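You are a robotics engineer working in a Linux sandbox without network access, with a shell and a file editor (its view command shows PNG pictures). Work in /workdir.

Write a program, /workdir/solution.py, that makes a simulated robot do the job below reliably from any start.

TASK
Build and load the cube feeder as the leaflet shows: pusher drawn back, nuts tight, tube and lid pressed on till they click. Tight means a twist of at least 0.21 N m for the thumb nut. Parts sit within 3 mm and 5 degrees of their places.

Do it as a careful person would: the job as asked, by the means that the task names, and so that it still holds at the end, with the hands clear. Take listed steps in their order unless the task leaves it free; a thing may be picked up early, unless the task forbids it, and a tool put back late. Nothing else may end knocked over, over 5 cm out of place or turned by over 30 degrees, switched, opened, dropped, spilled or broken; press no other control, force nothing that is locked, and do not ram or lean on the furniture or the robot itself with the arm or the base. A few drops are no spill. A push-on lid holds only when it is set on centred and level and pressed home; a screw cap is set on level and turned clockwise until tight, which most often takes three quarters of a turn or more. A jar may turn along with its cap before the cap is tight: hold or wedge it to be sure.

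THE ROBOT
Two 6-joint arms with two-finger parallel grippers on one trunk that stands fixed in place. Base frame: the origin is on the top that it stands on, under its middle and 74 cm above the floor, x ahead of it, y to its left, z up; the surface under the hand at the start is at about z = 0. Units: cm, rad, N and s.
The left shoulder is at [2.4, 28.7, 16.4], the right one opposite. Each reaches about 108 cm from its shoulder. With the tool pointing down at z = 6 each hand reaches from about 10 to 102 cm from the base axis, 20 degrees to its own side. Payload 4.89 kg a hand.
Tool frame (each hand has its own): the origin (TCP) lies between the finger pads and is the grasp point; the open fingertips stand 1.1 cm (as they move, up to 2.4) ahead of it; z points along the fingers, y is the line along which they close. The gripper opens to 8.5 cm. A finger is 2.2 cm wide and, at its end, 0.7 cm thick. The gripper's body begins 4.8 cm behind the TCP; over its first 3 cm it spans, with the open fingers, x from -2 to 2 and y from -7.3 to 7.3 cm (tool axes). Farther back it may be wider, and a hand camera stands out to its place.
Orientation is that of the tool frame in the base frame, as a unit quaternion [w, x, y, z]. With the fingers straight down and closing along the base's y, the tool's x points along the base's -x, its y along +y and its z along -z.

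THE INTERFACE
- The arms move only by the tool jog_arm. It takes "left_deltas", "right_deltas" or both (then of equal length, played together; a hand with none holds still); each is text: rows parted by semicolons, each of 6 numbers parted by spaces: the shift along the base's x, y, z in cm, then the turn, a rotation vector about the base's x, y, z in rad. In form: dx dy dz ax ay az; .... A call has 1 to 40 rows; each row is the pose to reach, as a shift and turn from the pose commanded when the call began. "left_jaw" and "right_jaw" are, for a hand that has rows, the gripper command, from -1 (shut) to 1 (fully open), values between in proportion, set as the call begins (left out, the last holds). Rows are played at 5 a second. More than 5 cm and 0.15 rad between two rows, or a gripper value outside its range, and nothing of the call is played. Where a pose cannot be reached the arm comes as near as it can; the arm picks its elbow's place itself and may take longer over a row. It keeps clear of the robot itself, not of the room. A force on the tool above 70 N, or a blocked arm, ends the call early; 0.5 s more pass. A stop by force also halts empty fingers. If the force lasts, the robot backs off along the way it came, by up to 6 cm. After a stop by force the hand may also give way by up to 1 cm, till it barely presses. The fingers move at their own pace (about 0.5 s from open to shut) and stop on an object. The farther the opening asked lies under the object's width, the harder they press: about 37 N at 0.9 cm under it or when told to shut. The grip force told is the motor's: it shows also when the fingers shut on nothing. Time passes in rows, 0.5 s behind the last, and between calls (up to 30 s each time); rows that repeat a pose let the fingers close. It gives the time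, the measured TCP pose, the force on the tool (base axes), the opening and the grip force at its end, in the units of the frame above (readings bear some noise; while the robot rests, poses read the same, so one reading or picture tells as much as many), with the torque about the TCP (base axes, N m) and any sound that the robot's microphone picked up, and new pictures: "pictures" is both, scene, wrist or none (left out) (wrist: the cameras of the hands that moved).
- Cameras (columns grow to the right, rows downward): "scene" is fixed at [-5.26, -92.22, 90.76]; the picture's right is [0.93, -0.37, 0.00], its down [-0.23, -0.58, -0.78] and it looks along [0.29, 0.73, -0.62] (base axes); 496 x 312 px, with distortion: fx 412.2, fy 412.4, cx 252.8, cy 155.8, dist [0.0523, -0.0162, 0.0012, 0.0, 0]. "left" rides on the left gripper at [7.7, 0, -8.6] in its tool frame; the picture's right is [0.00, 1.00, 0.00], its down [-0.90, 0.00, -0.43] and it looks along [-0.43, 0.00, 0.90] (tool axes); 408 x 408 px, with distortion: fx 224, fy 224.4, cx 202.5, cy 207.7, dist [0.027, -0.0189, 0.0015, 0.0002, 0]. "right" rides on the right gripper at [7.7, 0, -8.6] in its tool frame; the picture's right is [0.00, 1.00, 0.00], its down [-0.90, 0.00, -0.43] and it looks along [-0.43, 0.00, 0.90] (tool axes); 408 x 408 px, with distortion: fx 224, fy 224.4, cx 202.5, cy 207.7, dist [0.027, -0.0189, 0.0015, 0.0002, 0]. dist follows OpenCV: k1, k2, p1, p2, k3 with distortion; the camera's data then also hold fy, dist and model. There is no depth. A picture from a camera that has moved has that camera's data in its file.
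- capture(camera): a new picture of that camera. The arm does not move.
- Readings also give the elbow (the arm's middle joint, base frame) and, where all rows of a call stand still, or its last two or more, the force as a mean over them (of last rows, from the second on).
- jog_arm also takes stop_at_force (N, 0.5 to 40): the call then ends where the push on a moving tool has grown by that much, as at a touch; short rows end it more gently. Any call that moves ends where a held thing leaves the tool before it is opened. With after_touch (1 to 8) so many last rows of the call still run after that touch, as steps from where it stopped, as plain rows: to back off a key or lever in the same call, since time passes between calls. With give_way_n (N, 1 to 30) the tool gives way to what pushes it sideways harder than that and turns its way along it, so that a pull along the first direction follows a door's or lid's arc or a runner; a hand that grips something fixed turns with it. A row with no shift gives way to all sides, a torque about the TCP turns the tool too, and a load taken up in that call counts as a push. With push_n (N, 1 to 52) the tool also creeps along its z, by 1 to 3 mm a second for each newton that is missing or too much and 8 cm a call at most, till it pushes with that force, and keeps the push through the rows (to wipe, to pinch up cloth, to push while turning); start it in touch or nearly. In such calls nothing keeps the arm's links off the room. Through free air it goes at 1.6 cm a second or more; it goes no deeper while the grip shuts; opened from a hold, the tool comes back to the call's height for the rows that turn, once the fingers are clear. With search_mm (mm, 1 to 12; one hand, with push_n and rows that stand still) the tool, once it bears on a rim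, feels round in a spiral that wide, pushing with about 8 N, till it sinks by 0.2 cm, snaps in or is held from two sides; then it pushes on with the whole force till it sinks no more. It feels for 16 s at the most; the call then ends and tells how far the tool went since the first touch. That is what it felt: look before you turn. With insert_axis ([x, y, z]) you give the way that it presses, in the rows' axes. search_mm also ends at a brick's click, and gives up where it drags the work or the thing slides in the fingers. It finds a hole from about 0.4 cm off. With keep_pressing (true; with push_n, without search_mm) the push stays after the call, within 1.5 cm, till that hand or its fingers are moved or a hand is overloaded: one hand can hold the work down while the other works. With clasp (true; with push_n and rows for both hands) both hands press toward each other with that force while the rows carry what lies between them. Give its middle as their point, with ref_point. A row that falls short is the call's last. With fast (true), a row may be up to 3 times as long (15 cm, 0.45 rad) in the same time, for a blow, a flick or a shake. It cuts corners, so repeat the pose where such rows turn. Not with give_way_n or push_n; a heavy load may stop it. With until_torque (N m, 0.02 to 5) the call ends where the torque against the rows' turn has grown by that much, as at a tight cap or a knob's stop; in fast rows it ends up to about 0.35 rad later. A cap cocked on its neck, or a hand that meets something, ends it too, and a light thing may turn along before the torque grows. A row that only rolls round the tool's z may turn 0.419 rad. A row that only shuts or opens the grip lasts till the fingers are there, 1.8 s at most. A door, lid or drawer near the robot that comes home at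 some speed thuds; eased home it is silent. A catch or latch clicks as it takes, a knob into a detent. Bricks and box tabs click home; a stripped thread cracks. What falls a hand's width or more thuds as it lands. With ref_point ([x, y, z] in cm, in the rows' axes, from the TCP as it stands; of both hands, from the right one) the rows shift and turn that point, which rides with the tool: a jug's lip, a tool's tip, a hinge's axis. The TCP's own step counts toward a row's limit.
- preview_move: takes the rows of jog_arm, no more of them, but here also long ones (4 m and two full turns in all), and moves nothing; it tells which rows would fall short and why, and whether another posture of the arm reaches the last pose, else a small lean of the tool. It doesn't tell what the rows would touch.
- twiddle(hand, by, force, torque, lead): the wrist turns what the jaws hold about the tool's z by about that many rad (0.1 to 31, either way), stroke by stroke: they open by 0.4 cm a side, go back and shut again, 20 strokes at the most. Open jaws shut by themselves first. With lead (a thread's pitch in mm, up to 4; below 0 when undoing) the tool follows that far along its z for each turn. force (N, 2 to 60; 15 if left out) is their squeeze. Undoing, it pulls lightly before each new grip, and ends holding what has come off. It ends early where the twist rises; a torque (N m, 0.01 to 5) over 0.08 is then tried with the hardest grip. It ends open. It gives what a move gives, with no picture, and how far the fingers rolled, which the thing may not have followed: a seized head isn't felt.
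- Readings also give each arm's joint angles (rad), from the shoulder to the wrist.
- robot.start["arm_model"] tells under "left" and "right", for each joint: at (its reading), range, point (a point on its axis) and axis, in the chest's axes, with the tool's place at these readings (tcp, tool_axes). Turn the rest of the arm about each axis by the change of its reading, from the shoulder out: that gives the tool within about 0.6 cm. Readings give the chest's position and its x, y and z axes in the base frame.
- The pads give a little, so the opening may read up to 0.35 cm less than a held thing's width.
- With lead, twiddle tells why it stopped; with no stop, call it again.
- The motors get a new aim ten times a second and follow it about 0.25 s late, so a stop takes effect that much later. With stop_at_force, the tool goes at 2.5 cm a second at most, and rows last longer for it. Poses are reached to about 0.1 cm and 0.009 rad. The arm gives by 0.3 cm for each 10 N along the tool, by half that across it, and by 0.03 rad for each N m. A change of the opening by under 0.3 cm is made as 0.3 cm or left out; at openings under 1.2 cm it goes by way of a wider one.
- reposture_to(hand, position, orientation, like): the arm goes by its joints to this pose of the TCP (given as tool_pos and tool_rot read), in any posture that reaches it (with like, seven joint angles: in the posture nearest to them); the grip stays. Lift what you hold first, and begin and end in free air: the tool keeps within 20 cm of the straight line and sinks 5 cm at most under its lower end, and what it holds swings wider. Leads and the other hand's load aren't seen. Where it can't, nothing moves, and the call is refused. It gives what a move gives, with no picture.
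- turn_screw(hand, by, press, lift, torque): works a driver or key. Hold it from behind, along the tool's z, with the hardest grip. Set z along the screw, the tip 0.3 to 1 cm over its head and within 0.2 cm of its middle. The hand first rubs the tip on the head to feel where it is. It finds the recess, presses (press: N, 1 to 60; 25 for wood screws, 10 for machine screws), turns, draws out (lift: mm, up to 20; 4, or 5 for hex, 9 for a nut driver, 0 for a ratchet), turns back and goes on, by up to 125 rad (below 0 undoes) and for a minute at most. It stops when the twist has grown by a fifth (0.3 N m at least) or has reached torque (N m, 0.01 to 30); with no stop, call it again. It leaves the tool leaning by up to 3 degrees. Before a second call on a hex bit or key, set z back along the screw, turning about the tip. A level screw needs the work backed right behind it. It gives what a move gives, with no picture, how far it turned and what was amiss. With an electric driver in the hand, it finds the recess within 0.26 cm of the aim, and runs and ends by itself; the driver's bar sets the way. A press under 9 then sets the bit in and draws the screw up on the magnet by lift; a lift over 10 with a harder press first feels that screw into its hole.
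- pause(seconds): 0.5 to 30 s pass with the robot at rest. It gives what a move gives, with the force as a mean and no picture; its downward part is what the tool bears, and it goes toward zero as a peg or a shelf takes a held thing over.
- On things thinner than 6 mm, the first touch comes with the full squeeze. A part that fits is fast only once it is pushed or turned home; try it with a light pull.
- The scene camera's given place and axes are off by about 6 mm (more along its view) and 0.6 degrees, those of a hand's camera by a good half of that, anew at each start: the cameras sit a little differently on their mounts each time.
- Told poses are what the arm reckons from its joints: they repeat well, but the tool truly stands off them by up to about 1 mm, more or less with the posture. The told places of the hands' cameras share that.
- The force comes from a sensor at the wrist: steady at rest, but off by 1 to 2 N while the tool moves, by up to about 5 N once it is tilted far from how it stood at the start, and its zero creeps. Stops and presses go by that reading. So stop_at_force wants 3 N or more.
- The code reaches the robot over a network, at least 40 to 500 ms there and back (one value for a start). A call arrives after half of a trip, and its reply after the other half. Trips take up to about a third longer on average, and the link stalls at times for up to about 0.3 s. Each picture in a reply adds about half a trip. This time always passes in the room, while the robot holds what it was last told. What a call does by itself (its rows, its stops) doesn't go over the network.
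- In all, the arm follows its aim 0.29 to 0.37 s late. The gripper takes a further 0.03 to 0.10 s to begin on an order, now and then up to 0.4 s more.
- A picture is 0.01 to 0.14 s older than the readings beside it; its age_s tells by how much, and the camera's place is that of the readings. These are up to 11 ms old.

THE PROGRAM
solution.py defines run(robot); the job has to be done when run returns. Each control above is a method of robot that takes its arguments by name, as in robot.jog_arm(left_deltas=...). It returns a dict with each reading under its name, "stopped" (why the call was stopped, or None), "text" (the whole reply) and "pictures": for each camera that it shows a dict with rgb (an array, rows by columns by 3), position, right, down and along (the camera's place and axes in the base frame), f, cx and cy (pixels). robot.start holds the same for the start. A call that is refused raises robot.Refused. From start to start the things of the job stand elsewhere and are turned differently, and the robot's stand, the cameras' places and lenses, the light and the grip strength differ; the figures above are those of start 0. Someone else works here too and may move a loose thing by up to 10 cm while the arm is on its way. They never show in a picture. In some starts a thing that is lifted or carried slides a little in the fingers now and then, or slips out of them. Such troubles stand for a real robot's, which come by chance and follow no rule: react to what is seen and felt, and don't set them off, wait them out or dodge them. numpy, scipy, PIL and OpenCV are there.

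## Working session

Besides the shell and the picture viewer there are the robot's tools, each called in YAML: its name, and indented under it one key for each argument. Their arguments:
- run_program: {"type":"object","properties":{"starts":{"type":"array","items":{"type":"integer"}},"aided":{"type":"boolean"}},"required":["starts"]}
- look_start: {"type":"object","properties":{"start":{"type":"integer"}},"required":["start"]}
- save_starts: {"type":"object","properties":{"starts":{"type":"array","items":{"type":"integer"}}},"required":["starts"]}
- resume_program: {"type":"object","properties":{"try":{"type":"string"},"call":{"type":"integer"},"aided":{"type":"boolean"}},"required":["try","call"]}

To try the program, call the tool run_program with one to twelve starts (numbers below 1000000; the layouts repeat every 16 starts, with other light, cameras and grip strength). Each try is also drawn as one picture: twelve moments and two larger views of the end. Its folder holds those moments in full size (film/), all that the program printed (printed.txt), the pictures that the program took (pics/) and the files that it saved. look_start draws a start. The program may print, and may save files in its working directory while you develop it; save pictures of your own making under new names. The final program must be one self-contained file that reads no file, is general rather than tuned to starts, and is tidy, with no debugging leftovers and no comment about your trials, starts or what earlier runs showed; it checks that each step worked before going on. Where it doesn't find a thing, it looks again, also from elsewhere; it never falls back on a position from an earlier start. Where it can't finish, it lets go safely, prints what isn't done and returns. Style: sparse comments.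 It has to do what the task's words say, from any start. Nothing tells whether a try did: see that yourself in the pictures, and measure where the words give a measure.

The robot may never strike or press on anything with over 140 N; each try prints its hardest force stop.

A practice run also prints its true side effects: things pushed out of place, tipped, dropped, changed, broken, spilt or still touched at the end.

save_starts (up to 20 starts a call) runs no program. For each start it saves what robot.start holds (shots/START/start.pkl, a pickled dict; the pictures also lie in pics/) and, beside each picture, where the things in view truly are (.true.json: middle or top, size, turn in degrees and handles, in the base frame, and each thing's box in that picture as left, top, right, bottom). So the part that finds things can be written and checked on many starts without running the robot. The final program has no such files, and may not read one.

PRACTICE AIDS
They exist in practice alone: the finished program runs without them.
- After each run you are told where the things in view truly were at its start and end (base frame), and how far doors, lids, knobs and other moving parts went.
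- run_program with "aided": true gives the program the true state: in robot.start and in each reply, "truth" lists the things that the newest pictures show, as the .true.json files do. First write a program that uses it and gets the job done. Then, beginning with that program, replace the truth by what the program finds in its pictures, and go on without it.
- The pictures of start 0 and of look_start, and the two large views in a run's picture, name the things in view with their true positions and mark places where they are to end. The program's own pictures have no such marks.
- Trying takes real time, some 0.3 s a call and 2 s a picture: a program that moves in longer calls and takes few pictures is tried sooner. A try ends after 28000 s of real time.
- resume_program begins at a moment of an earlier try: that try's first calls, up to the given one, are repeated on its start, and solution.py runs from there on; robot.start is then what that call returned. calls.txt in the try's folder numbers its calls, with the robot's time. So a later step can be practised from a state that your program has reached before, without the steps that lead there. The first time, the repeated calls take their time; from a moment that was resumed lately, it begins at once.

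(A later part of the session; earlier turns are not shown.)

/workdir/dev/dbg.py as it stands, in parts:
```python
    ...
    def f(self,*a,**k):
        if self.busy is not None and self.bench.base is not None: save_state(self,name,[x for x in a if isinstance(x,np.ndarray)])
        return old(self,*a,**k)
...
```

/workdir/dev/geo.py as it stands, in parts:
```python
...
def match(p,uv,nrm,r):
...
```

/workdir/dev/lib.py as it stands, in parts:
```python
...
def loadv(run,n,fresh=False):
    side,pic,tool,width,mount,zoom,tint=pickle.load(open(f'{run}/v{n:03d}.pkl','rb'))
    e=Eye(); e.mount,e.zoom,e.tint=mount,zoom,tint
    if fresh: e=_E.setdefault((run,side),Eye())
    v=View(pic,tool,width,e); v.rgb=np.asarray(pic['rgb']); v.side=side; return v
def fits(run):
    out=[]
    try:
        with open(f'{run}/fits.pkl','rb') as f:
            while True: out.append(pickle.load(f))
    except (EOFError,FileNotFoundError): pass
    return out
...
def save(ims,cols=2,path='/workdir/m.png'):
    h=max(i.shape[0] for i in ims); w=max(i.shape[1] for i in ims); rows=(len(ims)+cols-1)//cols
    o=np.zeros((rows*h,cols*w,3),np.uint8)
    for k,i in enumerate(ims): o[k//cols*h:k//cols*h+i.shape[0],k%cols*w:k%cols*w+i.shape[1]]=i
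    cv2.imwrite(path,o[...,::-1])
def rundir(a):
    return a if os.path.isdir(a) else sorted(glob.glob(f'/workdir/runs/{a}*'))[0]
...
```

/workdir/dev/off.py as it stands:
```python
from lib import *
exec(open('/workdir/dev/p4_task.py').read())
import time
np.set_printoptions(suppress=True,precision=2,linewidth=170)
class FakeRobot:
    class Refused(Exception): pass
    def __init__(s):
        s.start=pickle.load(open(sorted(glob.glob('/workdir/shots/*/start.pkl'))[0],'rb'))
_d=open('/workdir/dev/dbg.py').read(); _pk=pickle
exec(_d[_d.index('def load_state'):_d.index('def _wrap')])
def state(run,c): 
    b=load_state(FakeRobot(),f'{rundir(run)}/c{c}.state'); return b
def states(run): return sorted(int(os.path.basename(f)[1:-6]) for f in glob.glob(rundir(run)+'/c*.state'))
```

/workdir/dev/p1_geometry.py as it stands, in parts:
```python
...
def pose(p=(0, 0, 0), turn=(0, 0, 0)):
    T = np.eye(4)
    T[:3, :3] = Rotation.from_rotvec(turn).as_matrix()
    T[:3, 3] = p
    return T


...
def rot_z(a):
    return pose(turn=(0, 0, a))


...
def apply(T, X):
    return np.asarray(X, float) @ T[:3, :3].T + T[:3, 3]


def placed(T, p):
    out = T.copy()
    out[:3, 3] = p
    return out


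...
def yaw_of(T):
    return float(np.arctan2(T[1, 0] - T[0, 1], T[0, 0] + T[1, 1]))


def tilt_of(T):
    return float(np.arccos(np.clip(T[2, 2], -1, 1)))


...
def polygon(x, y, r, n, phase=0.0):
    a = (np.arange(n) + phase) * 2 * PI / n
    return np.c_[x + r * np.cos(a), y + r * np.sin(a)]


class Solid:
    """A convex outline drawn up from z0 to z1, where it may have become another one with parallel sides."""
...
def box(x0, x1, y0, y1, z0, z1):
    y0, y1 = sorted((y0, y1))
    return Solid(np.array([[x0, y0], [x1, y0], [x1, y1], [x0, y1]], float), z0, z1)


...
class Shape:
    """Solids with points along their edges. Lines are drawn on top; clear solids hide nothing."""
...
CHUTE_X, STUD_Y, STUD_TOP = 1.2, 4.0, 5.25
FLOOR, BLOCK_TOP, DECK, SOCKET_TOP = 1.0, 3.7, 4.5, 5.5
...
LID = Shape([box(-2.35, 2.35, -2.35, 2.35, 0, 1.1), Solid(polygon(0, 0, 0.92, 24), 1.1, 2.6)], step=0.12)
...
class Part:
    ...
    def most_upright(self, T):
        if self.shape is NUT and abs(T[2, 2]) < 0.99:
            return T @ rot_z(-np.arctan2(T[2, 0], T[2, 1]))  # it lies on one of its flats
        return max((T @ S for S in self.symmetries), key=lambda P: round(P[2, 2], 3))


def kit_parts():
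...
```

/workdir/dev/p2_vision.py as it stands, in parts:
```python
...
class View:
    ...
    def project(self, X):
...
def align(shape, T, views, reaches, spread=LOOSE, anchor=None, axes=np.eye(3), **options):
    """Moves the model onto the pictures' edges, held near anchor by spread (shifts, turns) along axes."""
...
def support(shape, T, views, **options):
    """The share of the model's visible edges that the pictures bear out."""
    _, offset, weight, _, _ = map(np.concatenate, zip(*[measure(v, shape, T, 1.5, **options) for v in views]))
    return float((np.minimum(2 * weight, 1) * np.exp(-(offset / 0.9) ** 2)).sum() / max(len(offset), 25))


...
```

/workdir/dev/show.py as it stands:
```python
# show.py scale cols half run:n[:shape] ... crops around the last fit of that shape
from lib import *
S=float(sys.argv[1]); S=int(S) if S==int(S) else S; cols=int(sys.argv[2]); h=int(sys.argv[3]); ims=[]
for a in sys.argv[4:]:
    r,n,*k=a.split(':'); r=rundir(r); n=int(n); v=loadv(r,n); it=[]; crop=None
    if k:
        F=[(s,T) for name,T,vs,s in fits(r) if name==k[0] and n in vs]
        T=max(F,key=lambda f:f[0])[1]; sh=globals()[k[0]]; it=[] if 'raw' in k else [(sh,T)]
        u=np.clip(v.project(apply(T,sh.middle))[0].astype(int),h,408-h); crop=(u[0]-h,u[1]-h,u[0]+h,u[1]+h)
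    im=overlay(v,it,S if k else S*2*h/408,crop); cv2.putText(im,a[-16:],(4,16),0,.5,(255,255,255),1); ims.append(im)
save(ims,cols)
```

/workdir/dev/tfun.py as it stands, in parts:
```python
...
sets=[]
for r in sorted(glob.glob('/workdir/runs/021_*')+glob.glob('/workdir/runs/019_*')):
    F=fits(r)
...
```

run_program:
  starts: [6,9,12,14]

```text
start 6: the program ran to its end; ended at 991 s after 509 calls; force stops 0; side effects: none; picture: runs/022_start6/film.png
truly, at the start (base frame, cm): feeder base middle [32.9, 1.0, 3.8], turned 5.0 degrees; pusher middle [33.6, 28.5, 3.3], turned 94.0 degrees; bridge plate middle [23.9, 23.3, 2.1], turned 99.0 degrees; test cube middle [28.9, -28.3, 2.5], turned -95.0 degrees; test cube middle [44.7, -20.8, 2.5], turned -63.0 degrees; test cube middle [27.8, -22.2, 2.5], turned -162.0 degrees; thumb nut middle [34.6, 11.2, 2.0], turned -107.0 degrees; thumb nut middle [18.3, 4.0, 1.4], turned -103.0 degrees; cube tube middle [29.5, -10.4, 4.5], turned -91.0 degrees; tube lid middle [21.2, -12.2, 2.5], turned -19.0 degrees; blue plug middle [49.2, 37.7, 0.7], turned -15.0 degrees; blue plug middle [45.7, 37.7, 0.7], turned -176.0 degrees; green plug middle [42.2, 37.7, 0.7], turned -5.0 degrees; green plug middle [38.7, 37.7, 0.7], turned -64.0 degrees; white plug middle [35.2, 37.7, 0.7], turned -5.0 degrees; feeder leaflet middle [58.0, 0.0, 13.3], turned -90.0 degrees
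truly, at the end (base frame, cm): feeder base middle [32.9, 1.1, 3.8], turned 5.0 degrees; pusher middle [29.1, 0.7, 4.7], turned 5.0 degrees; bridge plate middle [34.0, 1.2, 5.8], turned 5.0 degrees; test cube middle [34.0, 1.1, 6.0], turned -85.0 degrees; test cube middle [33.9, 1.3, 8.4], turned -174.0 degrees; thumb nut middle [33.7, 5.2, 6.4], turned 111.0 degrees; thumb nut middle [34.4, -2.8, 6.4], turned -102.0 degrees; cube tube middle [34.0, 1.2, 9.0], turned -175.0 degrees; tube lid middle [34.0, 1.2, 12.8], turned 5.0 degrees; green plug middle [38.7, 37.7, 0.7], turned -64.0 degrees; green plug middle [42.2, 37.7, 0.7], turned -5.0 degrees; green lead middle [40.5, 49.5, 0.2]; white plug middle [35.2, 37.7, 0.7], turned -5.0 degrees; blue plug middle [45.7, 37.7, 0.7], turned -176.0 degrees; white lead middle [33.5, 49.5, 0.2]; white plug middle [31.7, 37.7, 0.7], turned -64.0 degrees
[c71] the tube is not where it was
[c198] the left arm was stopped: stopped in row 6 (left hand): the held thing left the tool; the commanded pose is no
The feeder is built and loaded.

start 9: the program ran to its end; ended at 1126 s after 568 calls; force stops 0; side effects: none; picture: runs/022_start9/film.png
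truly, at the start (base frame, cm): feeder base middle [37.0, -5.0, 3.8], turned -90.0 degrees; pusher middle [37.7, 25.8, 3.2], turned 83.0 degrees; bridge plate middle [35.5, 11.0, 2.1], turned 148.0 degrees; test cube middle [48.4, -27.2, 2.5], turned 175.0 degrees; test cube middle [36.4, -22.4, 2.5], turned 88.0 degrees; test cube middle [28.8, -27.8, 2.5], turned -169.0 degrees; thumb nut middle [27.8, -4.1, 2.0], turned -48.0 degrees; thumb nut middle [45.1, 14.4, 2.0], turned -131.0 degrees; cube tube middle [47.9, -18.7, 4.5], turned -8.0 degrees; tube lid middle [22.6, -12.5, 2.1], turned -180.0 degrees; feeder leaflet middle [62.5, -5.6, 13.3], turned -92.0 degrees; blue plug middle [54.2, 32.7, 0.7], turned -15.0 degrees; blue plug middle [50.8, 32.7, 0.7], turned -176.0 degrees; green plug middle [47.2, 32.7, 0.7], turned -5.0 degrees; green plug middle [43.8, 32.7, 0.7], turned -64.0 degrees; feeder kit board middle [37.0, -5.0, 0.6], turned -90.0 degrees
truly, at the end (base frame, cm): feeder base middle [36.7, -5.0, 3.8], turned -89.0 degrees; pusher middle [36.7, -1.1, 4.7], turned -89.0 degrees; bridge plate middle [36.7, -6.1, 5.8], turned 91.0 degrees; test cube middle [36.8, -6.2, 6.0], turned 90.0 degrees; test cube middle [36.8, -6.2, 8.4], turned -177.0 degrees; thumb nut middle [32.7, -6.2, 6.4], turned -165.0 degrees; thumb nut middle [40.7, -6.1, 6.4], turned 162.0 degrees; cube tube middle [36.7, -6.1, 9.0], turned 1.0 degrees; tube lid middle [36.7, -6.1, 12.8], turned -180.0 degrees; white lead middle [38.5, 44.4, 0.2]; green lead middle [45.5, 44.4, 0.2]; white plug middle [40.2, 32.7, 0.7], turned -5.0 degrees; white plug middle [36.8, 32.7, 0.7], turned -64.0 degrees; green plug middle [43.8, 32.7, 0.7], turned -64.0 degrees; green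 t-shirt middle [34.0, -59.3, 2.5], its own corners (two of the hem, then the upper outer ends) [[37.8, -60.8, 0.2], [33.7, -55.9, 3.9], [31.8, -48.6, 1.8], [39.2, -69.8, 0.1]], the middle of its top edge [22.1, -54.0, 0.5], 23% lying open; red plug middle [33.2, 32.7, 0.7], turned -4.0 degrees
[c154] the pusher does not sit in its place
[c203] the left arm was stopped: stopped in row 3 (left hand): the held thing left the tool; the commanded pose is no
[c222] the left arm was stopped: stopped in row 5 (left hand): the held thing left the tool; the commanded pose is no
[c534] the pusher does not sit in its place
[c542] the pusher is not where it was
The feeder is built and loaded.

start 12: the program ran to its end; ended at 827 s after 450 calls; force stops 0; side effects: none; picture: runs/022_start12/film.png
truly, at the start (base frame, cm): feeder base middle [40.2, -2.0, 3.8], turned 146.0 degrees; pusher middle [45.3, 22.2, 3.7], turned 123.0 degrees; bridge plate middle [27.1, 27.7, 2.1], turned -118.0 degrees; test cube middle [20.1, -12.8, 1.3], turned -139.0 degrees; test cube middle [41.7, -20.0, 2.5], turned 111.0 degrees; test cube middle [24.7, -3.9, 2.5], turned -77.0 degrees; thumb nut middle [26.9, 7.8, 2.0], turned 13.0 degrees; thumb nut middle [44.9, 13.7, 2.0], turned -167.0 degrees; cube tube middle [47.3, -15.5, 4.5], turned 160.0 degrees; tube lid middle [35.6, -26.0, 2.5], turned 18.0 degrees; feeder leaflet middle [62.4, 0.7, 13.3], turned -89.0 degrees; blue plug middle [54.2, 37.7, 0.7], turned -15.0 degrees; blue plug middle [50.8, 37.7, 0.7], turned -176.0 degrees; green plug middle [47.2, 37.7, 0.7], turned -5.0 degrees; green plug middle [43.8, 37.7, 0.7], turned -64.0 degrees; white plug middle [40.2, 37.7, 0.7], turned -5.0 degrees
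truly, at the end (base frame, cm): feeder base middle [40.1, -1.9, 3.8], turned 146.0 degrees; pusher middle [43.2, -4.0, 4.7], turned 146.0 degrees; bridge plate middle [39.1, -1.3, 5.8], turned -34.0 degrees; test cube middle [38.4, -0.9, 3.5], turned -30.0 degrees; test cube middle [39.0, -1.3, 5.9], turned 56.0 degrees; test cube middle [39.3, -1.2, 8.4], turned -124.0 degrees; thumb nut middle [41.4, 2.1, 6.4], turned 11.0 degrees; thumb nut middle [36.9, -4.6, 6.4], turned -172.0 degrees; cube tube middle [39.1, -1.3, 9.0], turned 146.0 degrees; tube lid middle [39.1, -1.3, 12.8], turned -34.0 degrees; green t-shirt middle [34.0, -54.3, 2.5], its own corners (two of the hem, then the upper outer ends) [[37.8, -55.8, 0.2], [33.7, -50.9, 3.9], [31.8, -43.6, 1.8], [39.2, -64.8, 0.1]], the middle of its top edge [22.1, -49.0, 0.5], 23% lying open; white plug middle [40.2, 37.7, 0.7], turned -5.0 degrees; white plug middle [36.8, 37.7, 0.7], turned -64.0 degrees; green plug middle [43.8, 37.7, 0.7], turned -64.0 degrees; white lead middle [38.5, 49.4, 0.2]; green lead middle [45.5, 49.4, 0.2]
[c100] the right arm was stopped: stopped in row 7 (right hand): the held thing left the tool; the commanded pose is 
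The feeder is built and loaded.

start 14: the program ran to its end; ended at 931 s after 482 calls; force stops 0; side effects: none; picture: runs/022_start14/film.png
truly, at the start (base frame, cm): feeder base middle [38.3, -0.9, 3.8], turned 141.0 degrees; pusher middle [40.3, 14.4, 3.7], turned -158.0 degrees; bridge plate middle [26.8, 21.6, 2.1], turned 82.0 degrees; test cube middle [43.2, -28.6, 2.5], turned 25.0 degrees; test cube middle [33.9, -16.1, 2.5], turned -84.0 degrees; test cube middle [27.8, -34.2, 1.3], turned 38.0 degrees; thumb nut middle [24.4, -1.0, 2.0], turned -168.0 degrees; thumb nut middle [23.8, 6.5, 2.0], turned -77.0 degrees; cube tube middle [41.7, -14.6, 4.5], turned -106.0 degrees; tube lid middle [25.5, -25.2, 2.5], turned -119.0 degrees; blue plug middle [54.2, 32.7, 0.7], turned -15.0 degrees; feeder leaflet middle [60.4, -6.1, 13.3], turned -88.0 degrees; blue plug middle [50.8, 32.7, 0.7], turned -176.0 degrees; green plug middle [47.2, 32.7, 0.7], turned -5.0 degrees; green plug middle [43.8, 32.7, 0.7], turned -64.0 degrees; white plug middle [40.2, 32.7, 0.7], turned -5.0 degrees
truly, at the end (base frame, cm): feeder base middle [38.2, -0.8, 3.8], turned 141.0 degrees; pusher middle [41.3, -3.2, 4.7], turned 141.0 degrees; bridge plate middle [37.4, -0.1, 5.8], turned 141.0 degrees; test cube middle [37.4, -0.1, 6.0], turned -130.0 degrees; test cube middle [37.3, 0.0, 8.4], turned -40.0 degrees; thumb nut middle [34.8, -3.2, 6.4], turned -143.0 degrees; thumb nut middle [39.8, 3.1, 6.4], turned 97.0 degrees; cube tube middle [37.4, -0.1, 9.0], turned -129.0 degrees; tube lid middle [37.4, -0.1, 12.8], turned 141.0 degrees; green t-shirt middle [34.0, -59.3, 2.5], its own corners (two of the hem, then the upper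 outer ends) [[37.8, -60.8, 0.2], [33.7, -55.9, 3.9], [31.8, -48.6, 1.8], [39.2, -69.8, 0.1]], the middle of its top edge [22.1, -54.0, 0.5], 23% lying open; red plug middle [33.2, 32.7, 0.7], turned -4.0 degrees; red plug middle [29.8, 32.7, 0.7], turned -84.0 degrees
[c445] the lid did not go in
The feeder is built and loaded.
```

```bash
cd /workdir/dev; grep -n "cube\|lid" ../runs/022_start12/log.txt | grep -v sighted | cut -c1-170 | tail -32; ls ../runs/022_start12/film | tail -4
```

```text
31:[c82 v29 177s] in hand lid (0.64, [-0.0, -0.0, -0.19], 0) (0.76, [-0.12, 0.05, 0.11], 1)
32:[c83 v29 179s] set down lid [-0.02  0.    0.14]
33:[c89 v31 187s] examined lid right 0.68 [ 33.06 -23.98   3.48] [30.1 90. ]
34:[c93 v33 192s] examined lid right 0.72 [ 33.04 -23.97   3.58] [29.8 90.1]
35:[c95 v34 198s] above lid 0.83 [-0.04  0.04 -0.  ] lean 60 depth 1.0 w 4.7
36:[c98 v34 204s] gripped lid 4.68 30.6 [ 1.1 -2.4 -0.7]
130:[c337 v86 647s] examined red cube right 0.87 [ 20.17 -12.67   1.28] [40.9  0.7]
131:[c339 v87 651s] above red cube 0.88 [-0.    0.02  0.  ] lean 0 depth 0.5 w 2.5
132:[c343 v87 656s] gripped red cube 2.49 31.0 [ 0.1 -1.  -1.1]
133:[c346 v88 661s] in hand red cube (0.4, [0.0, 0.04, -0.06], 0) (0.87, [0.14, 0.04, 0.31], -3)
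137:[c355 v90 672s] confirm red cube 0.99 0.3
139:[c361 v93 679s] examined yellow cube right 0.86 [ 41.84 -19.91   2.51] [20.8  2.3]
140:[c363 v94 681s] above yellow cube 0.77 [-0.01 -0.01  0.  ] lean 0 depth 0.5 w 2.5
141:[c366 v94 686s] gripped yellow cube 2.49 31.0 [ 1.  -0.6 -0.1]
142:[c369 v95 692s] in hand yellow cube (0.81, [0.0, 0.07, 0.35], 0) (0.85, [0.01, 0.06, 0.34], 2)
146:[c377 v97 702s] confirm yellow cube 0.99 0.1
148:[c383 v100 709s] examined green cube right 0.84 [24.8  -3.76  2.55] [103.8   1.4]
149:[c385 v101 711s] above green cube 0.84 [0.03 0.03 0.  ] lean 0 depth 0.5 w 2.5
150:[c388 v101 716s] gripped green cube 2.49 30.7 [ 0.7 -0.9 -0.8]
151:[c391 v102 721s] in hand green cube (0.79, [0.0, 0.09, 0.11], 0) (0.82, [0.07, 0.09, 0.01], -1)
155:[c404 v104 735s] confirm green cube 0.98 0.1
157:[c410 v107 743s] examined lid right 0.71 [ 34.19 -30.18   1.63] [-169.8  134.1]
158:[c412 v108 748s] above lid 0.61 [-0.05  0.07 -0.  ] lean 59 depth 1.0 w 4.7
159:[c415 v108 754s] gripped lid 4.68 30.8 [ 1.9 -2.5 -3.1]
160:[c418 v109 761s] in hand lid (0.82, [-0.0, -0.01, 0.18], 0) (0.85, [0.07, -0.01, 0.09], -1)
161:[c419 v109 765s] set down lid [0.02 0.01 0.14]
162:[c425 v111 776s] examined lid right 0.76 [ 34.11 -25.26   2.56] [-179.9    2. ]
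163:[c427 v112 779s] above lid 0.75 [ 0.02  0.02 -0.  ] lean 0 depth 0.45 w 4.7
164:[c430 v112 784s] gripped lid 4.68 31.3 [ 0.1 -0.8 -1.4]
165:[c433 v113 789s] in hand lid (0.32, [-0.0, 0.05, 0.08], 0) (0.57, [0.16, 0.01, 0.48], 1)
174:[c445 v115 818s] confirm lid 0.69 0.86 [-0.02  0.07  0.08] [ 3.  -1.6]
175:[c445 v115 818s] tracked lid 0.59 [ 0.01 -0.03  0.  ] -1.6
08_392s.png
09_553s.png
10_684s.png
11_827s.png
```

View /workdir/runs/022_start12/film.png

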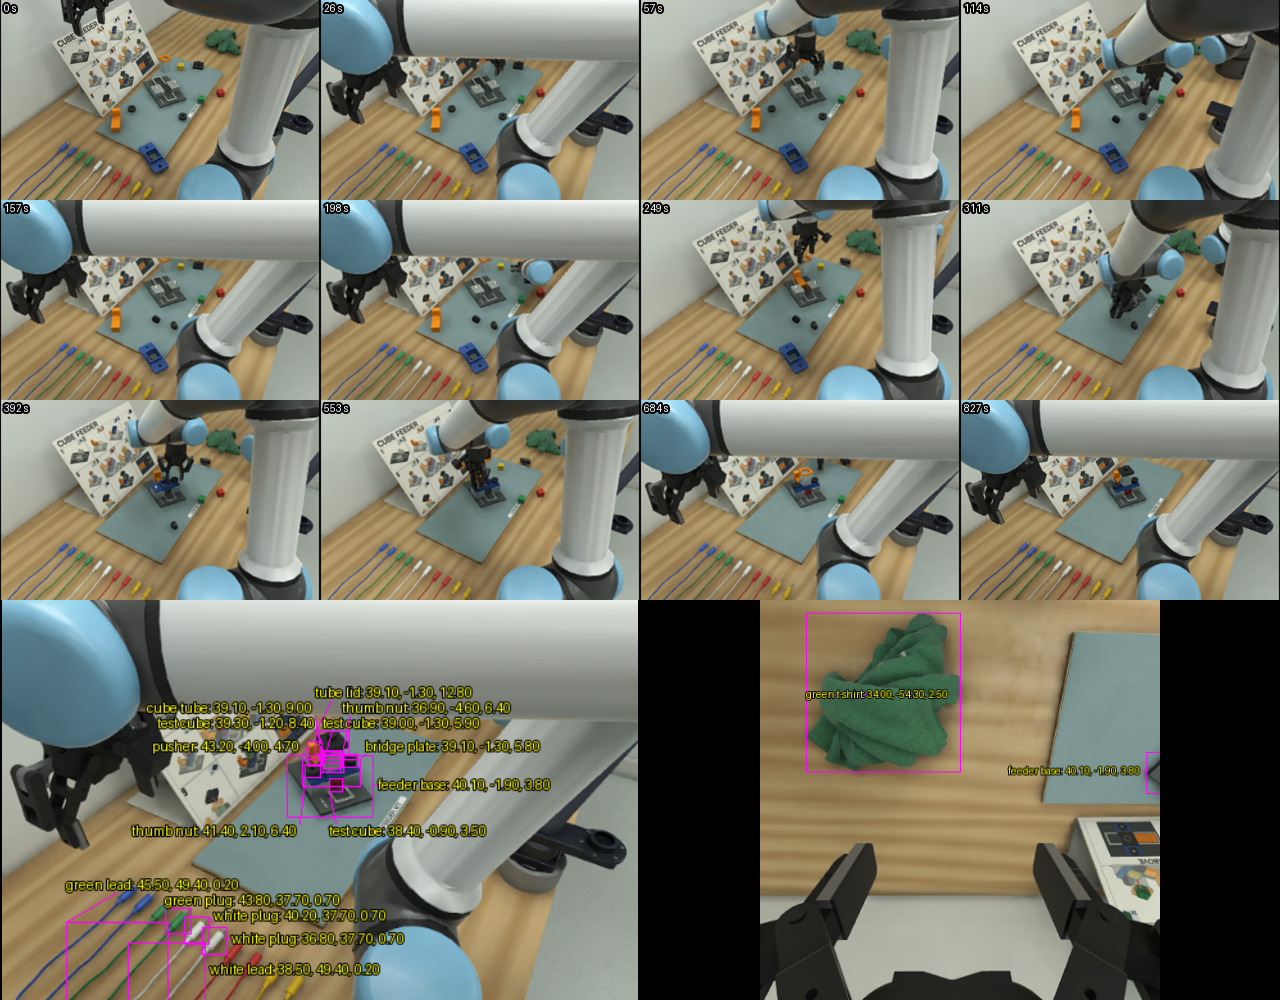

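```bash
cd /workdir/dev; cat > t11.py <<'E'
from off import *
import re
ims=[]
for run in sorted(glob.glob('/workdir/runs/02[12]_*')+glob.glob('/workdir/runs/019_*')):
    for l in open(run+'/log.txt'):
        m=re.match(r'\[c(\d+) v(\d+) .*confirm red cube(.*)',l)
        if m:
            n=int(m[2]); B=[T for k,T,vs,s in fits(run) if k=='BASE' and n in vs][-1]
            v=loadv(run,n); T=B@pose((CHUTE_X,0,FLOOR+2.5))
            g=np.array(list(itertools.product(np.arange(3,-3,-.04),np.arange(2,-2,-.04),[0])))
            im=np.hstack([cv2.remap(w.rgb,w.project(apply(T,g)).reshape(150,100,2).astype(np.float32),None,cv2.INTER_CUBIC) for w in(loadv(run,n-1),v)])
            im=cv2.resize(np.clip(im*1.6,0,255).astype(np.uint8),None,fx=1.5,fy=1.5)
            for x in(75,225): cv2.drawMarker(im,(x,112),(0,255,0),0,8,1)
            cv2.putText(im,run[-11:]+m[3],(2,14),0,.45,(255,255,255)); ims.append(im)
save(ims,4)
E
python3 t11.py; ls /workdir/*.png /workdir/dev/*.png 2>/dev/null
```

```text
/workdir/a.png
/workdir/b.png
/workdir/c.png
/workdir/m.png
/workdir/m2.png
```

View /workdir/m.png

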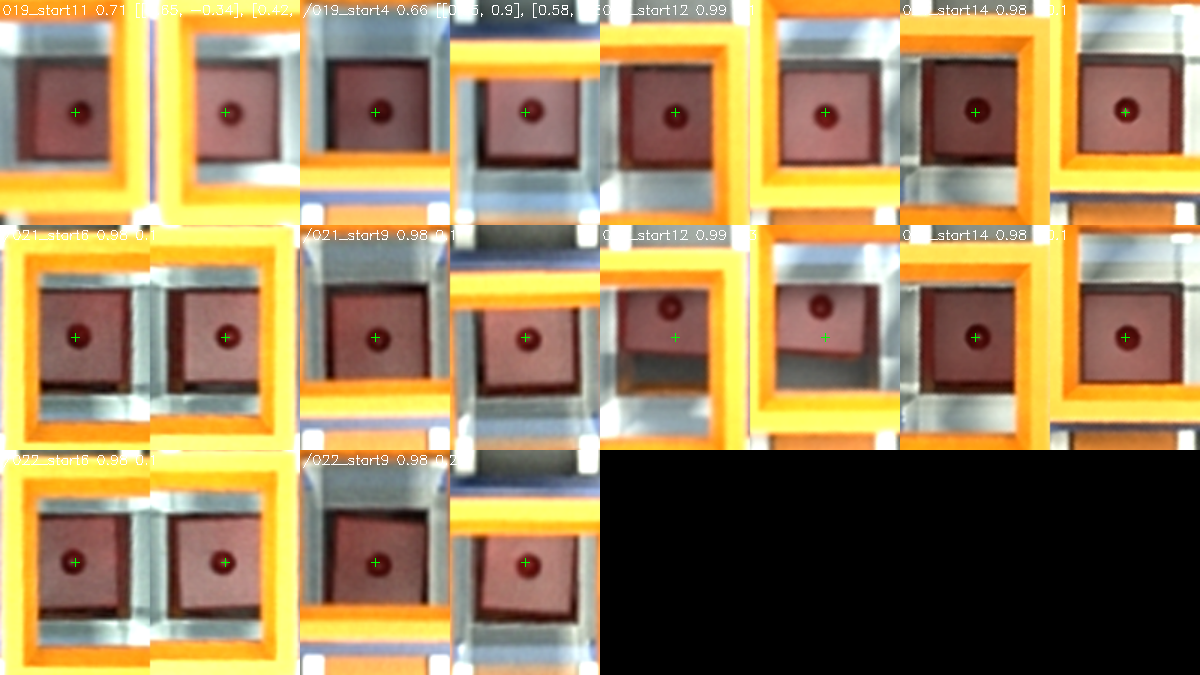

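```bash
cd /workdir/dev; sed -n '133,137p;165,175p' ../runs/022_start12/log.txt | cut -c1-190; echo; grep -n -B7 -A3 "TROUBLE the pusher does not" ../runs/022_start9/log.txt | cut -c1-170; echo; grep -B9 -A3 "lid did not" ../runs/022_start14/log.txt | cut -c1-170
```

```text
[c346 v88 661s] in hand red cube (0.4, [0.0, 0.04, -0.06], 0) (0.87, [0.14, 0.04, 0.31], -3)
[c346 v88 661s] base 0.74 [ 0.071 -0.072  0.   ] 0.0
[c346 v88 661s] tracked tube 0.81 [-0.09  0.06  0.  ] -0.2
[c355 v90 672s] base 0.86 [-0.064  0.089  0.   ] 0.02
[c355 v90 672s] confirm red cube 0.99 0.3
[c433 v113 789s] in hand lid (0.32, [-0.0, 0.05, 0.08], 0) (0.57, [0.16, 0.01, 0.48], 1)
[c433 v113 789s] base 0.69 [-0.087 -0.074  0.   ] -0.94
[c433 v113 789s] tracked tube 0.9 [0.08 0.03 0.  ] 1.1
[c435 v113 792s] lowered [0.06 0.05 1.04] [ 0.7 -0.6 -1.1]
[c436 v113 793s] pressed {} [0.09 0.07 1.01] [-0.9 -2.2  8.7]
[c437 v113 807s]    > jog_arm stopped in row 5 (right hand): it sank and bears again, or is held from two sides; the commanded pose is now the measured one {'the right tool went since the fi
[c437 v113 807s] pressed {'search_mm': 3} [-0.19 -0.03  0.24] [ 1.6 -1.1 -1. ]
[c438 v113 810s] pressed home [-0.14 -0.01  0.17] [-5.4 -5.9 27.4]
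[c445 v115 818s] base 0.75 [0.017 0.07  0.   ] 0.73
[c445 v115 818s] confirm lid 0.69 0.86 [-0.02  0.07  0.08] [ 3.  -1.6]
[c445 v115 818s] tracked lid 0.59 [ 0.01 -0.03  0.  ] -1.6

53-[c144 v46 324s] lowered [-0.02 -0.    2.6 ] [ 1.1 -0.2 -0.3]
54-[c145 v46 326s] pressed {} [ 0.02 -0.01  1.63] [ 0.  -0.3 -0.2]
55-[c146 v46 345s]    > jog_arm  {'the left tool went since the first touch': [-0.26, 0.03, -0.03]} [36.71  0.84  6.09] [-0.6 -2.1  7.8]
56-[c146 v46 345s] pressed {'search_mm': 3} [-0.28  0.02 -0.03] [-0.6 -2.1  7.8]
57-[c148 v46 348s] drawn back [-3.39 -0.21  0.99] [1.5 0.3 3.6]
58-[c154 v48 357s] base 0.7 [-0.262  0.01   0.002] 0.08
59-[c154 v48 357s] confirm pusher 0.74 0.68 [ 0.35 -0.01 -0.03] [0.4 1.1]
60:[c154 v48 357s] TROUBLE the pusher does not sit in its place
61-[c157 v49 361s] base 0.72 [ 0.013 -0.019 -0.   ] -0.03
62-[c161 v51 366s] examined pusher left 0.76 [36.74 -1.35  4.66] [-89.1   0.3]
63-[c163 v52 371s] above pusher 0.66 [ 0.01 -0.08 -0.  ] lean 0 depth 1.0 w 2.8
--
207-[c523 v138 1046s]    > jog_arm  {'heard': 'snap'} [36.82 -6.09 13.9 ] [-5.8 -4.1 26.7]
208-[c523 v138 1046s] pressed home [0.03 0.   0.07] [-5.8 -4.1 26.7]
209-[c530 v140 1055s] base 0.76 [-0.032  0.006  0.001] 0.21
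210-[c530 v140 1055s] confirm lid 0.68 0.92 [-0.01 -0.02  0.11] [ 2.7 -0.7]
211-[c530 v140 1055s] tracked lid 0.58 [0.04 0.02 0.  ] -0.5
212-[c534 v142 1061s] base 0.73 [ 0.02  -0.004 -0.   ] -0.14
213-[c534 v142 1061s] confirm pusher 0.8 0.54 [-0.44  0.05 -0.25] [5.3 2. ]
214:[c534 v142 1061s] TROUBLE the pusher does not sit in its place
215-[c538 v143 1072s] base 0.69 [-0.009  0.114 -0.   ] -0.28
216-[c542 v145 1078s] examined pusher left 0.59 [36.74 -0.58  4.39] [-87.7   9.9]
217-[c542 v145 1078s] TROUBLE the pusher is not where it was

[c432 v119 846s] above lid 0.71 [ 0.01 -0.05  0.  ] lean 0 depth 0.45 w 4.7
[c435 v119 852s] gripped lid 4.72 31.3 [ 0.2 -0.5  1.9]
[c438 v120 857s] in hand lid (0.6, [0.0, 0.04, -0.03], 0) (0.61, [0.05, 0.03, -0.1], 1)
[c438 v120 857s] base 0.72 [-0.043 -0.14   0.   ] -1.01
[c438 v120 857s] tracked tube 0.86 [0.03 0.07 0.  ] 0.9
[c443 v120 862s] lowered [-0.09  0.04  0.83] [ 0.  -0.6  1.2]
[c444 v120 864s] pressed {} [-0.07  0.05  0.81] [-1.4 -1.   8.5]
[c445 v120 870s]    > jog_arm stopped in row 5 (right hand): it sank and bears again, or is held from two sides; the commanded pose is now the measured one {'the right to
[c445 v120 870s] pressed {'search_mm': 3} [-0.15 -0.4   0.81] [-0.8  0.7  1.5]
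[c445 v120 870s] TROUBLE the lid did not go in
[c449 v121 876s] in hand lid (0.64, [0.0, 0.01, 0.1], 0) (0.66, [0.05, 0.0, 0.03], 1)
[c450 v121 878s] set down lid [ 0.01 -0.    0.03]
[c454 v122 884s] base 0.8 [0.02  0.107 0.   ] 0.61
```

```bash
cd /workdir/dev; sed -n '218,240p' ../runs/022_start9/log.txt | cut -c1-170; grep -h "confirm pusher" ../runs/02[12]*/log.txt | cut -c1-100; python3 show.py 2 4 75 022_start9:141:PUSHER 022_start9:142:PUSHER 022_start9:141:PUSHER:raw 022_start9:142:PUSHER:raw 022_start14:120:LID 022_start14:120:LID:raw 022_start12:114:LID 022_start12:114:LID:raw
```

```text
[c547 v147 1087s] sighted pusher False [(0.77, [36.7, -1.0, 4.6], 1), (0.48, [36.7, 0.1, 4.2], 9)]
[c549 v148 1090s] base 0.7 [-0.015 -0.015  0.   ] 0.13
[c553 v150 1096s] examined pusher left 0.67 [36.68 -1.07  4.62] [-88.1   4. ]
[c555 v151 1100s] above pusher 0.58 [0.02 0.27 0.  ] lean 0 depth 1.0 w 2.8
[c558 v151 1106s] gripped pusher 2.84 38.7 [0.7 0.  0.6]
[c559 v151 1107s] lowered [ 0.01  0.   -0.04] [0.9 0.  1.1]
[c561 v151 1109s] drawn back [-3.92 -0.02  1.04] [ 0.9 -0.1  0.5]
[c567 v153 1119s] base 0.74 [-0.03   0.017 -0.001] 0.09
[c567 v153 1119s] confirm pusher 0.73 0.76 [ 0.08 -0.06 -0.03] [0.7 1.3]
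[c567 v153 1119s] tracked pusher 0.71 [-0.03 -0.06 -0.  ] 1.1
[c56 v20 114s] confirm pusher 0.71 0.86 [-0.    0.01  0.05] [1.3 0.1]
[c281 v66 512s] confirm pusher 0.71 0.73 [0.1  0.01 0.01] [0.4 0.3]
[c388 v96 656s] confirm pusher 0.75 0.74 [ 0.02  0.01 -0.04] [0.6 0. ]
[c58 v20 129s] confirm pusher 0.8 0.88 [ 0.01  0.07 -0.01] [0.7 0.2]
[c56 v20 116s] confirm pusher 0.74 0.85 [ 0.02 -0.02 -0.02] [ 0.6 -0.1]
[c393 v89 676s] confirm pusher 0.66 0.75 [ 0.09 -0.01  0.08] [ 0.4 -0. ]
[c513 v123 851s] confirm pusher 0.74 0.78 [0.05 0.01 0.  ] [ 0.2 -0.2]
[c71 v24 149s] confirm pusher 0.79 0.87 [ 0.02  0.02 -0.02] [ 0.2 -0. ]
[c263 v58 528s] confirm pusher 0.71 0.8 [-0.03 -0.03 -0.06] [ 1.4 -0.8]
[c361 v88 680s] confirm pusher 0.7 0.81 [ 0.03 -0.   -0.04] [ 0.5 -0.8]
[c70 v24 161s] confirm pusher 0.71 0.84 [-0.   -0.03 -0.03] [ 1. -0.]
[c270 v68 560s] confirm pusher 0.79 0.77 [ 0.02  0.06 -0.01] [ 1.1 -0.4]
[c385 v102 734s] confirm pusher 0.82 0.78 [-0.03  0.08 -0.08] [ 1.3 -0.3]
[c125 v41 249s] confirm pusher 0.77 0.76 [ 0.19 -0.03 -0.  ] [ 0.6 -0.1]
[c321 v79 620s] confirm pusher 0.71 0.73 [ 0.21 -0.03 -0.03] [ 0.8 -0.1]
[c449 v117 823s] confirm pusher 0.71 0.68 [ 0.21 -0.07 -0.04] [ 1.2 -0.2]
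[c135 v44 290s] confirm pusher 0.74 0.85 [ 0.04 -0.04 -0.01] [ 0.5 -0.3]
[c312 v82 650s] confirm pusher 0.75 0.8 [ 0.05 -0.02 -0.02] [ 0.1 -0.2]
[c481 v130 925s] confirm pusher 0.77 0.77 [ 0.03 -0.03 -0.05] [ 0.3 -0.3]
[c170 v56 353s] confirm pusher 0.82 0.83 [ 0.09 -0.02 -0.05] [ 0.2 -0.2]
[c404 v110 830s] confirm pusher 0.73 0.8 [ 0.01 -0.03 -0.06] [ 1.3 -1.2]
[c508 v140 984s] confirm pusher 0.74 0.8 [ 0.05 -0.04 -0.08] [ 1. -1.]
[c154 v48 357s] confirm pusher 0.74 0.68 [ 0.35 -0.01 -0.03] [0.4 1.1]
[c175 v54 392s] confirm pusher 0.83 0.88 [ 0.    0.01 -0.06] [0.4 0.6]
[c420 v108 879s] confirm pusher 0.76 0.56 [-0.02 -0.01 -0.05] [1.2 1.1]
[c534 v142 1061s] confirm pusher 0.8 0.54 [-0.44  0.05 -0.25] [5.3 2. ]
[c567 v153 1119s] confirm pusher 0.73 0.76 [ 0.08 -0.06 -0.03] [0.7 1.3]
```

View /workdir/m.png

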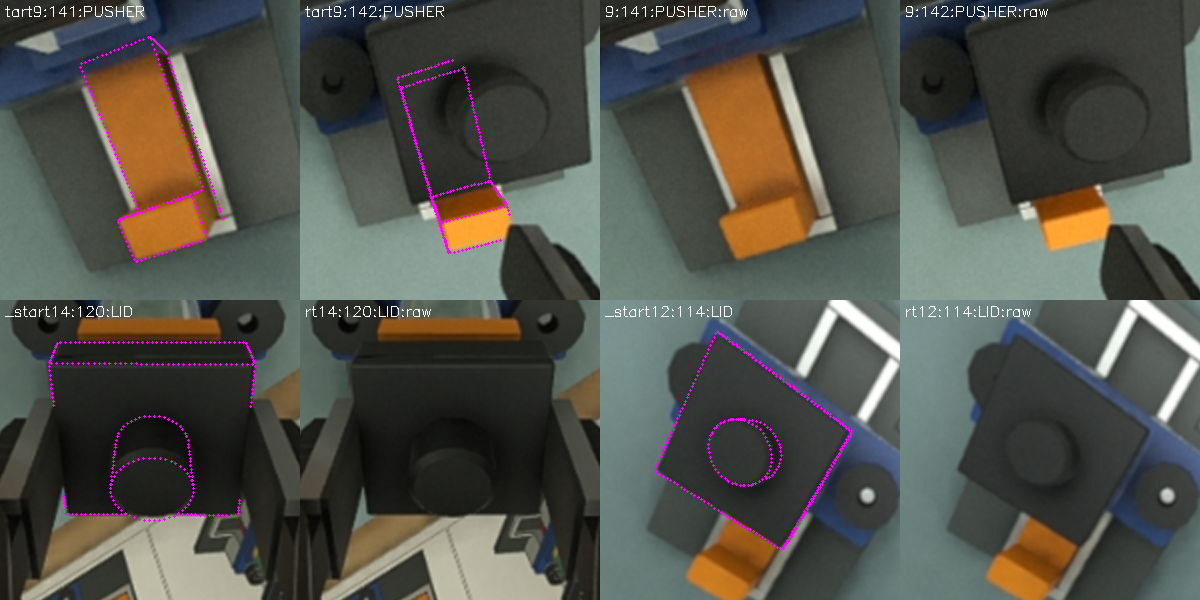

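```bash
cd /workdir/dev; for r in ../runs/019* ../runs/02[12]*; do grep -A3 "in hand lid" $r/log.txt | grep -A3 -B0 "in hand" | awk '/lowered/{print FILENAME,$0}' | cut -c1-80; done; cat > tlid.py <<'E'
from lib import *
import re
sets=[]
for r in sorted(glob.glob('/workdir/runs/021_*')+glob.glob('/workdir/runs/022_*')):
    F=fits(r)
    for l in open(r+'/log.txt'):
        m=re.match(r'\[c(\d+) v(\d+) .*(examined|confirm) lid',l)
        if m:
            n=int(m[2]); T=max([(s,T) for k,T,vs,s in F if k=='LID' and vs==[n-1,n]],key=lambda f:f[0])[1]
            T=kit_parts()['lid'].most_upright(T)
            if tilt_of(T)<.1 and (abs(T[2,3]-1.2)<.3 or m[3]=='confirm'): sets.append(([loadv(r,n-1),loadv(r,n)],placed(rot_z(yaw_of(T)),(*T[:2,3],1.2 if T[2,3]<5 else 11.5)),m[3],r))
print(len(sets))
def mk(p): return Shape([box(-p[0],p[0],-p[0],p[0],0,p[1]),Solid(polygon(0,0,p[2],24),p[1],p[3])],step=0.2)
def ev(p,reach=(1.5,1.2)):
    sh=mk(p); out=[]
    for vs,T,_,_ in sets:
        A=align(sh,T,vs,reach,(1,1,.003,1e-4,1e-4,1)); out.append((support(sh,A,vs),A))
    return out
p=np.array([2.35,1.1,.92,2.6])
o=ev(p,(4,3,2,1.5)); sets=[(s[0],A,*s[2:]) for s,(_,A) in zip(sets,o)]; print(np.mean([s for s,_ in o]))
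for it in range(2):
    for k,d in((3,.06),(1,.05),(0,.02),(2,.025)):
        res=[(np.mean([s for s,_ in ev(p+j*d*np.eye(4)[k])]),j) for j in(-2,-1,0,1,2)]; p=p+max(res)[1]*d*np.eye(4)[k]
    print(p,max(res))
sh=mk(p)
for (vs,T,k,r),(s,A) in zip(sets,ev(p)):
    B=align(sh,A,vs,(2,1.5,1.2)); print(k[0],round(s,2),round(B[2,3]-A[2,3],2),round(np.degrees(tilt_of(B)),1),end='; ')
E
python3 tlid.py
```

```text
- [c484 v114 873s] lowered [0.01 0.03 0.79] [0.1 0.5 2. ]
- [c367 v86 652s] lowered [0.05 0.07 0.11] [ 1.3 -0.6  0.8]
- [c374 v92 635s] lowered [0.03 0.02 0.75] [ 0.6 -0.8 -0.3]
- [c501 v119 835s] lowered [0.02 0.01 0.18] [ 0.3 -0.4  1.1]
- [c347 v84 657s] lowered [0.05 0.03 0.96] [ 0.4 -0.2  0.8]
- [c373 v98 718s] lowered [ 0.03 -0.    0.22] [-0.4 -0.2  2.1]
- [c435 v113 792s] lowered [0.06 0.05 1.04] [ 0.7 -0.6 -1.1]
- [c443 v120 862s] lowered [-0.09  0.04  0.83] [ 0.  -0.6  1.2]
- [c468 v126 905s] lowered [ 0.   -0.05  0.75] [ 0.6 -0.4  0.1]
- [c496 v136 968s] lowered [ 0.   -0.03  0.22] [-0.3 -0.3  2.1]
- [c522 v138 1044s] lowered [0.05 0.06 0.18] [-0.4  0.1  1.7]
8
0.6089685885738126
[2.35 1.15 0.87 2.48] (np.float64(0.6352066578708508), -2)
[2.35  1.15  0.845 2.6  ] (np.float64(0.652286450889786), -1)
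c 0.6 0.05 3.9; c 0.66 0.05 0.8; c 0.69 0.03 0.7; c 0.7 0.01 0.7; c 0.59 0.02 4.2; c 0.65 0.03 0.4; c 0.7 0.03 0.5; c 0.63 0.04 0.1; 
```

```bash
cd /workdir/dev; sed -i 's/^            if tilt_of(T)<.1 and .*m\[3\]==.confirm.): sets/            print(m[3][0],round(tilt_of(T),2),round(T[2,3],2),end="; ")\n            if tilt_of(T)<.2: sets/' tlid.py; sed -i 's/T=max(\[(s,T) for k,T,vs,s in F if k==.LID. and vs==\[n-1,n\]\],key=lambda f:f\[0\])\[1\]/T=max([(s,T) for k,T,vs,s in F if k=="LID" and vs==[n-1,n] and T[2,2]>.97] or [(0,rot_x(1))],key=lambda f:f[0])[1]/' tlid.py; python3 tlid.py
```

```text
e 0.03 1.28; c 0.05 11.61; e 0.04 1.32; c 0.04 11.59; e 0.04 1.24; c 0.03 11.58; e 1.0 0.0; e 0.05 1.3; c 0.03 11.56; e 0.03 1.22; e 1.0 0.0; e 1.0 0.0; e 1.0 0.0; e 0.04 1.26; c 0.05 11.59; e 0.04 1.26; e 1.0 0.0; e 1.0 0.0; e 1.0 0.0; e 1.0 0.0; e 1.0 0.0; e 0.03 1.28; e 0.04 1.27; c 0.04 11.58; e 0.04 1.28; c 0.04 11.58; e 1.0 0.0; e 0.04 1.26; c 0.05 11.61; 19
0.6348970741228697
[2.35 1.15 0.97 2.48] (np.float64(0.6732542766020577), 2)
[2.33 1.2  0.97 2.36] (np.float64(0.7180589925676074), 0)
e 0.74 0.02 1.0; c 0.64 0.04 3.1; e 0.72 0.07 1.1; c 0.71 0.05 0.9; e 0.78 -0.02 1.2; c 0.68 0.04 2.1; e 0.73 0.03 0.4; c 0.7 0.02 1.0; e 0.7 -0.04 0.8; e 0.72 0.01 0.9; c 0.65 0.01 2.9; e 0.8 0.02 0.2; e 0.79 0.03 1.6; e 0.75 0.03 0.6; c 0.66 0.03 1.8; e 0.76 0.04 1.0; c 0.71 0.03 0.6; e 0.75 0.0 1.8; c 0.65 0.04 2.9; 
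```

```bash
cd /workdir/dev; cat > t12.py <<'E'
from lib import *
ims=[]
for r,n in(('022_start12',32),('022_start12',33),('022_start12',106),('022_start12',107),('022_start12',111),('022_start12',112)):
    r=rundir(r); v=loadv(r,n); T=max([(s,T) for k,T,vs,s in fits(r) if k=='LID' and n in vs],key=lambda f:f[0])[1]
    u=np.clip(v.project(apply(T,LID.middle))[0].astype(int),65,343)
    im=v.rgb[u[1]-65:u[1]+65,u[0]-65:u[0]+65].astype(float); im=(255*np.clip(im/130,0,1)**.8).astype(np.uint8)
    ims.append(cv2.resize(im,None,fx=3,fy=3,interpolation=cv2.INTER_CUBIC))
save(ims,3)
E
python3 t12.py
```

```text
(no output)
```

View /workdir/m.png

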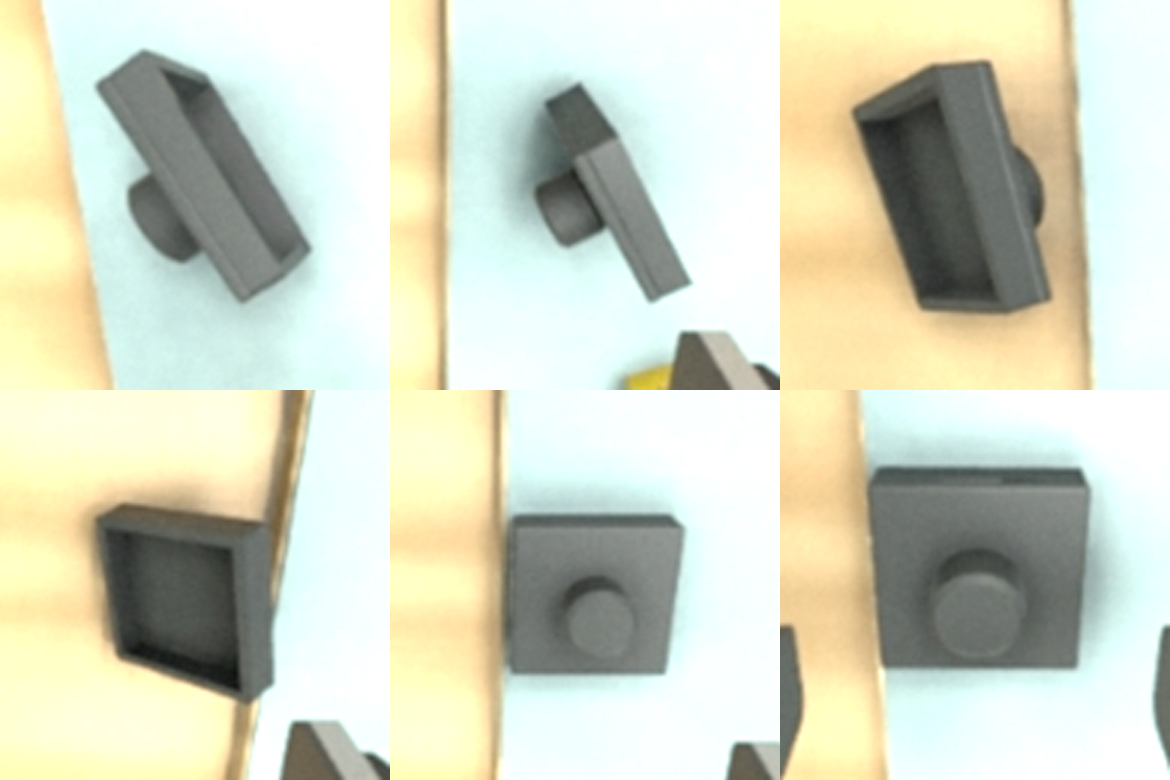

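```bash
cd /workdir/dev; sed -i 's/^p=np.array(.*/p=np.array([2.33,1.15,.98,2.36])/; s/^            print(m\[3\].*$//' tlid.py; python3 tlid.py | head -4
```

```text
19
0.6800798900012813
[2.31  1.25  0.955 2.36 ] (np.float64(0.7187390888308256), -1)
[2.31  1.25  0.955 2.36 ] (np.float64(0.7187390888308256), 0)
```

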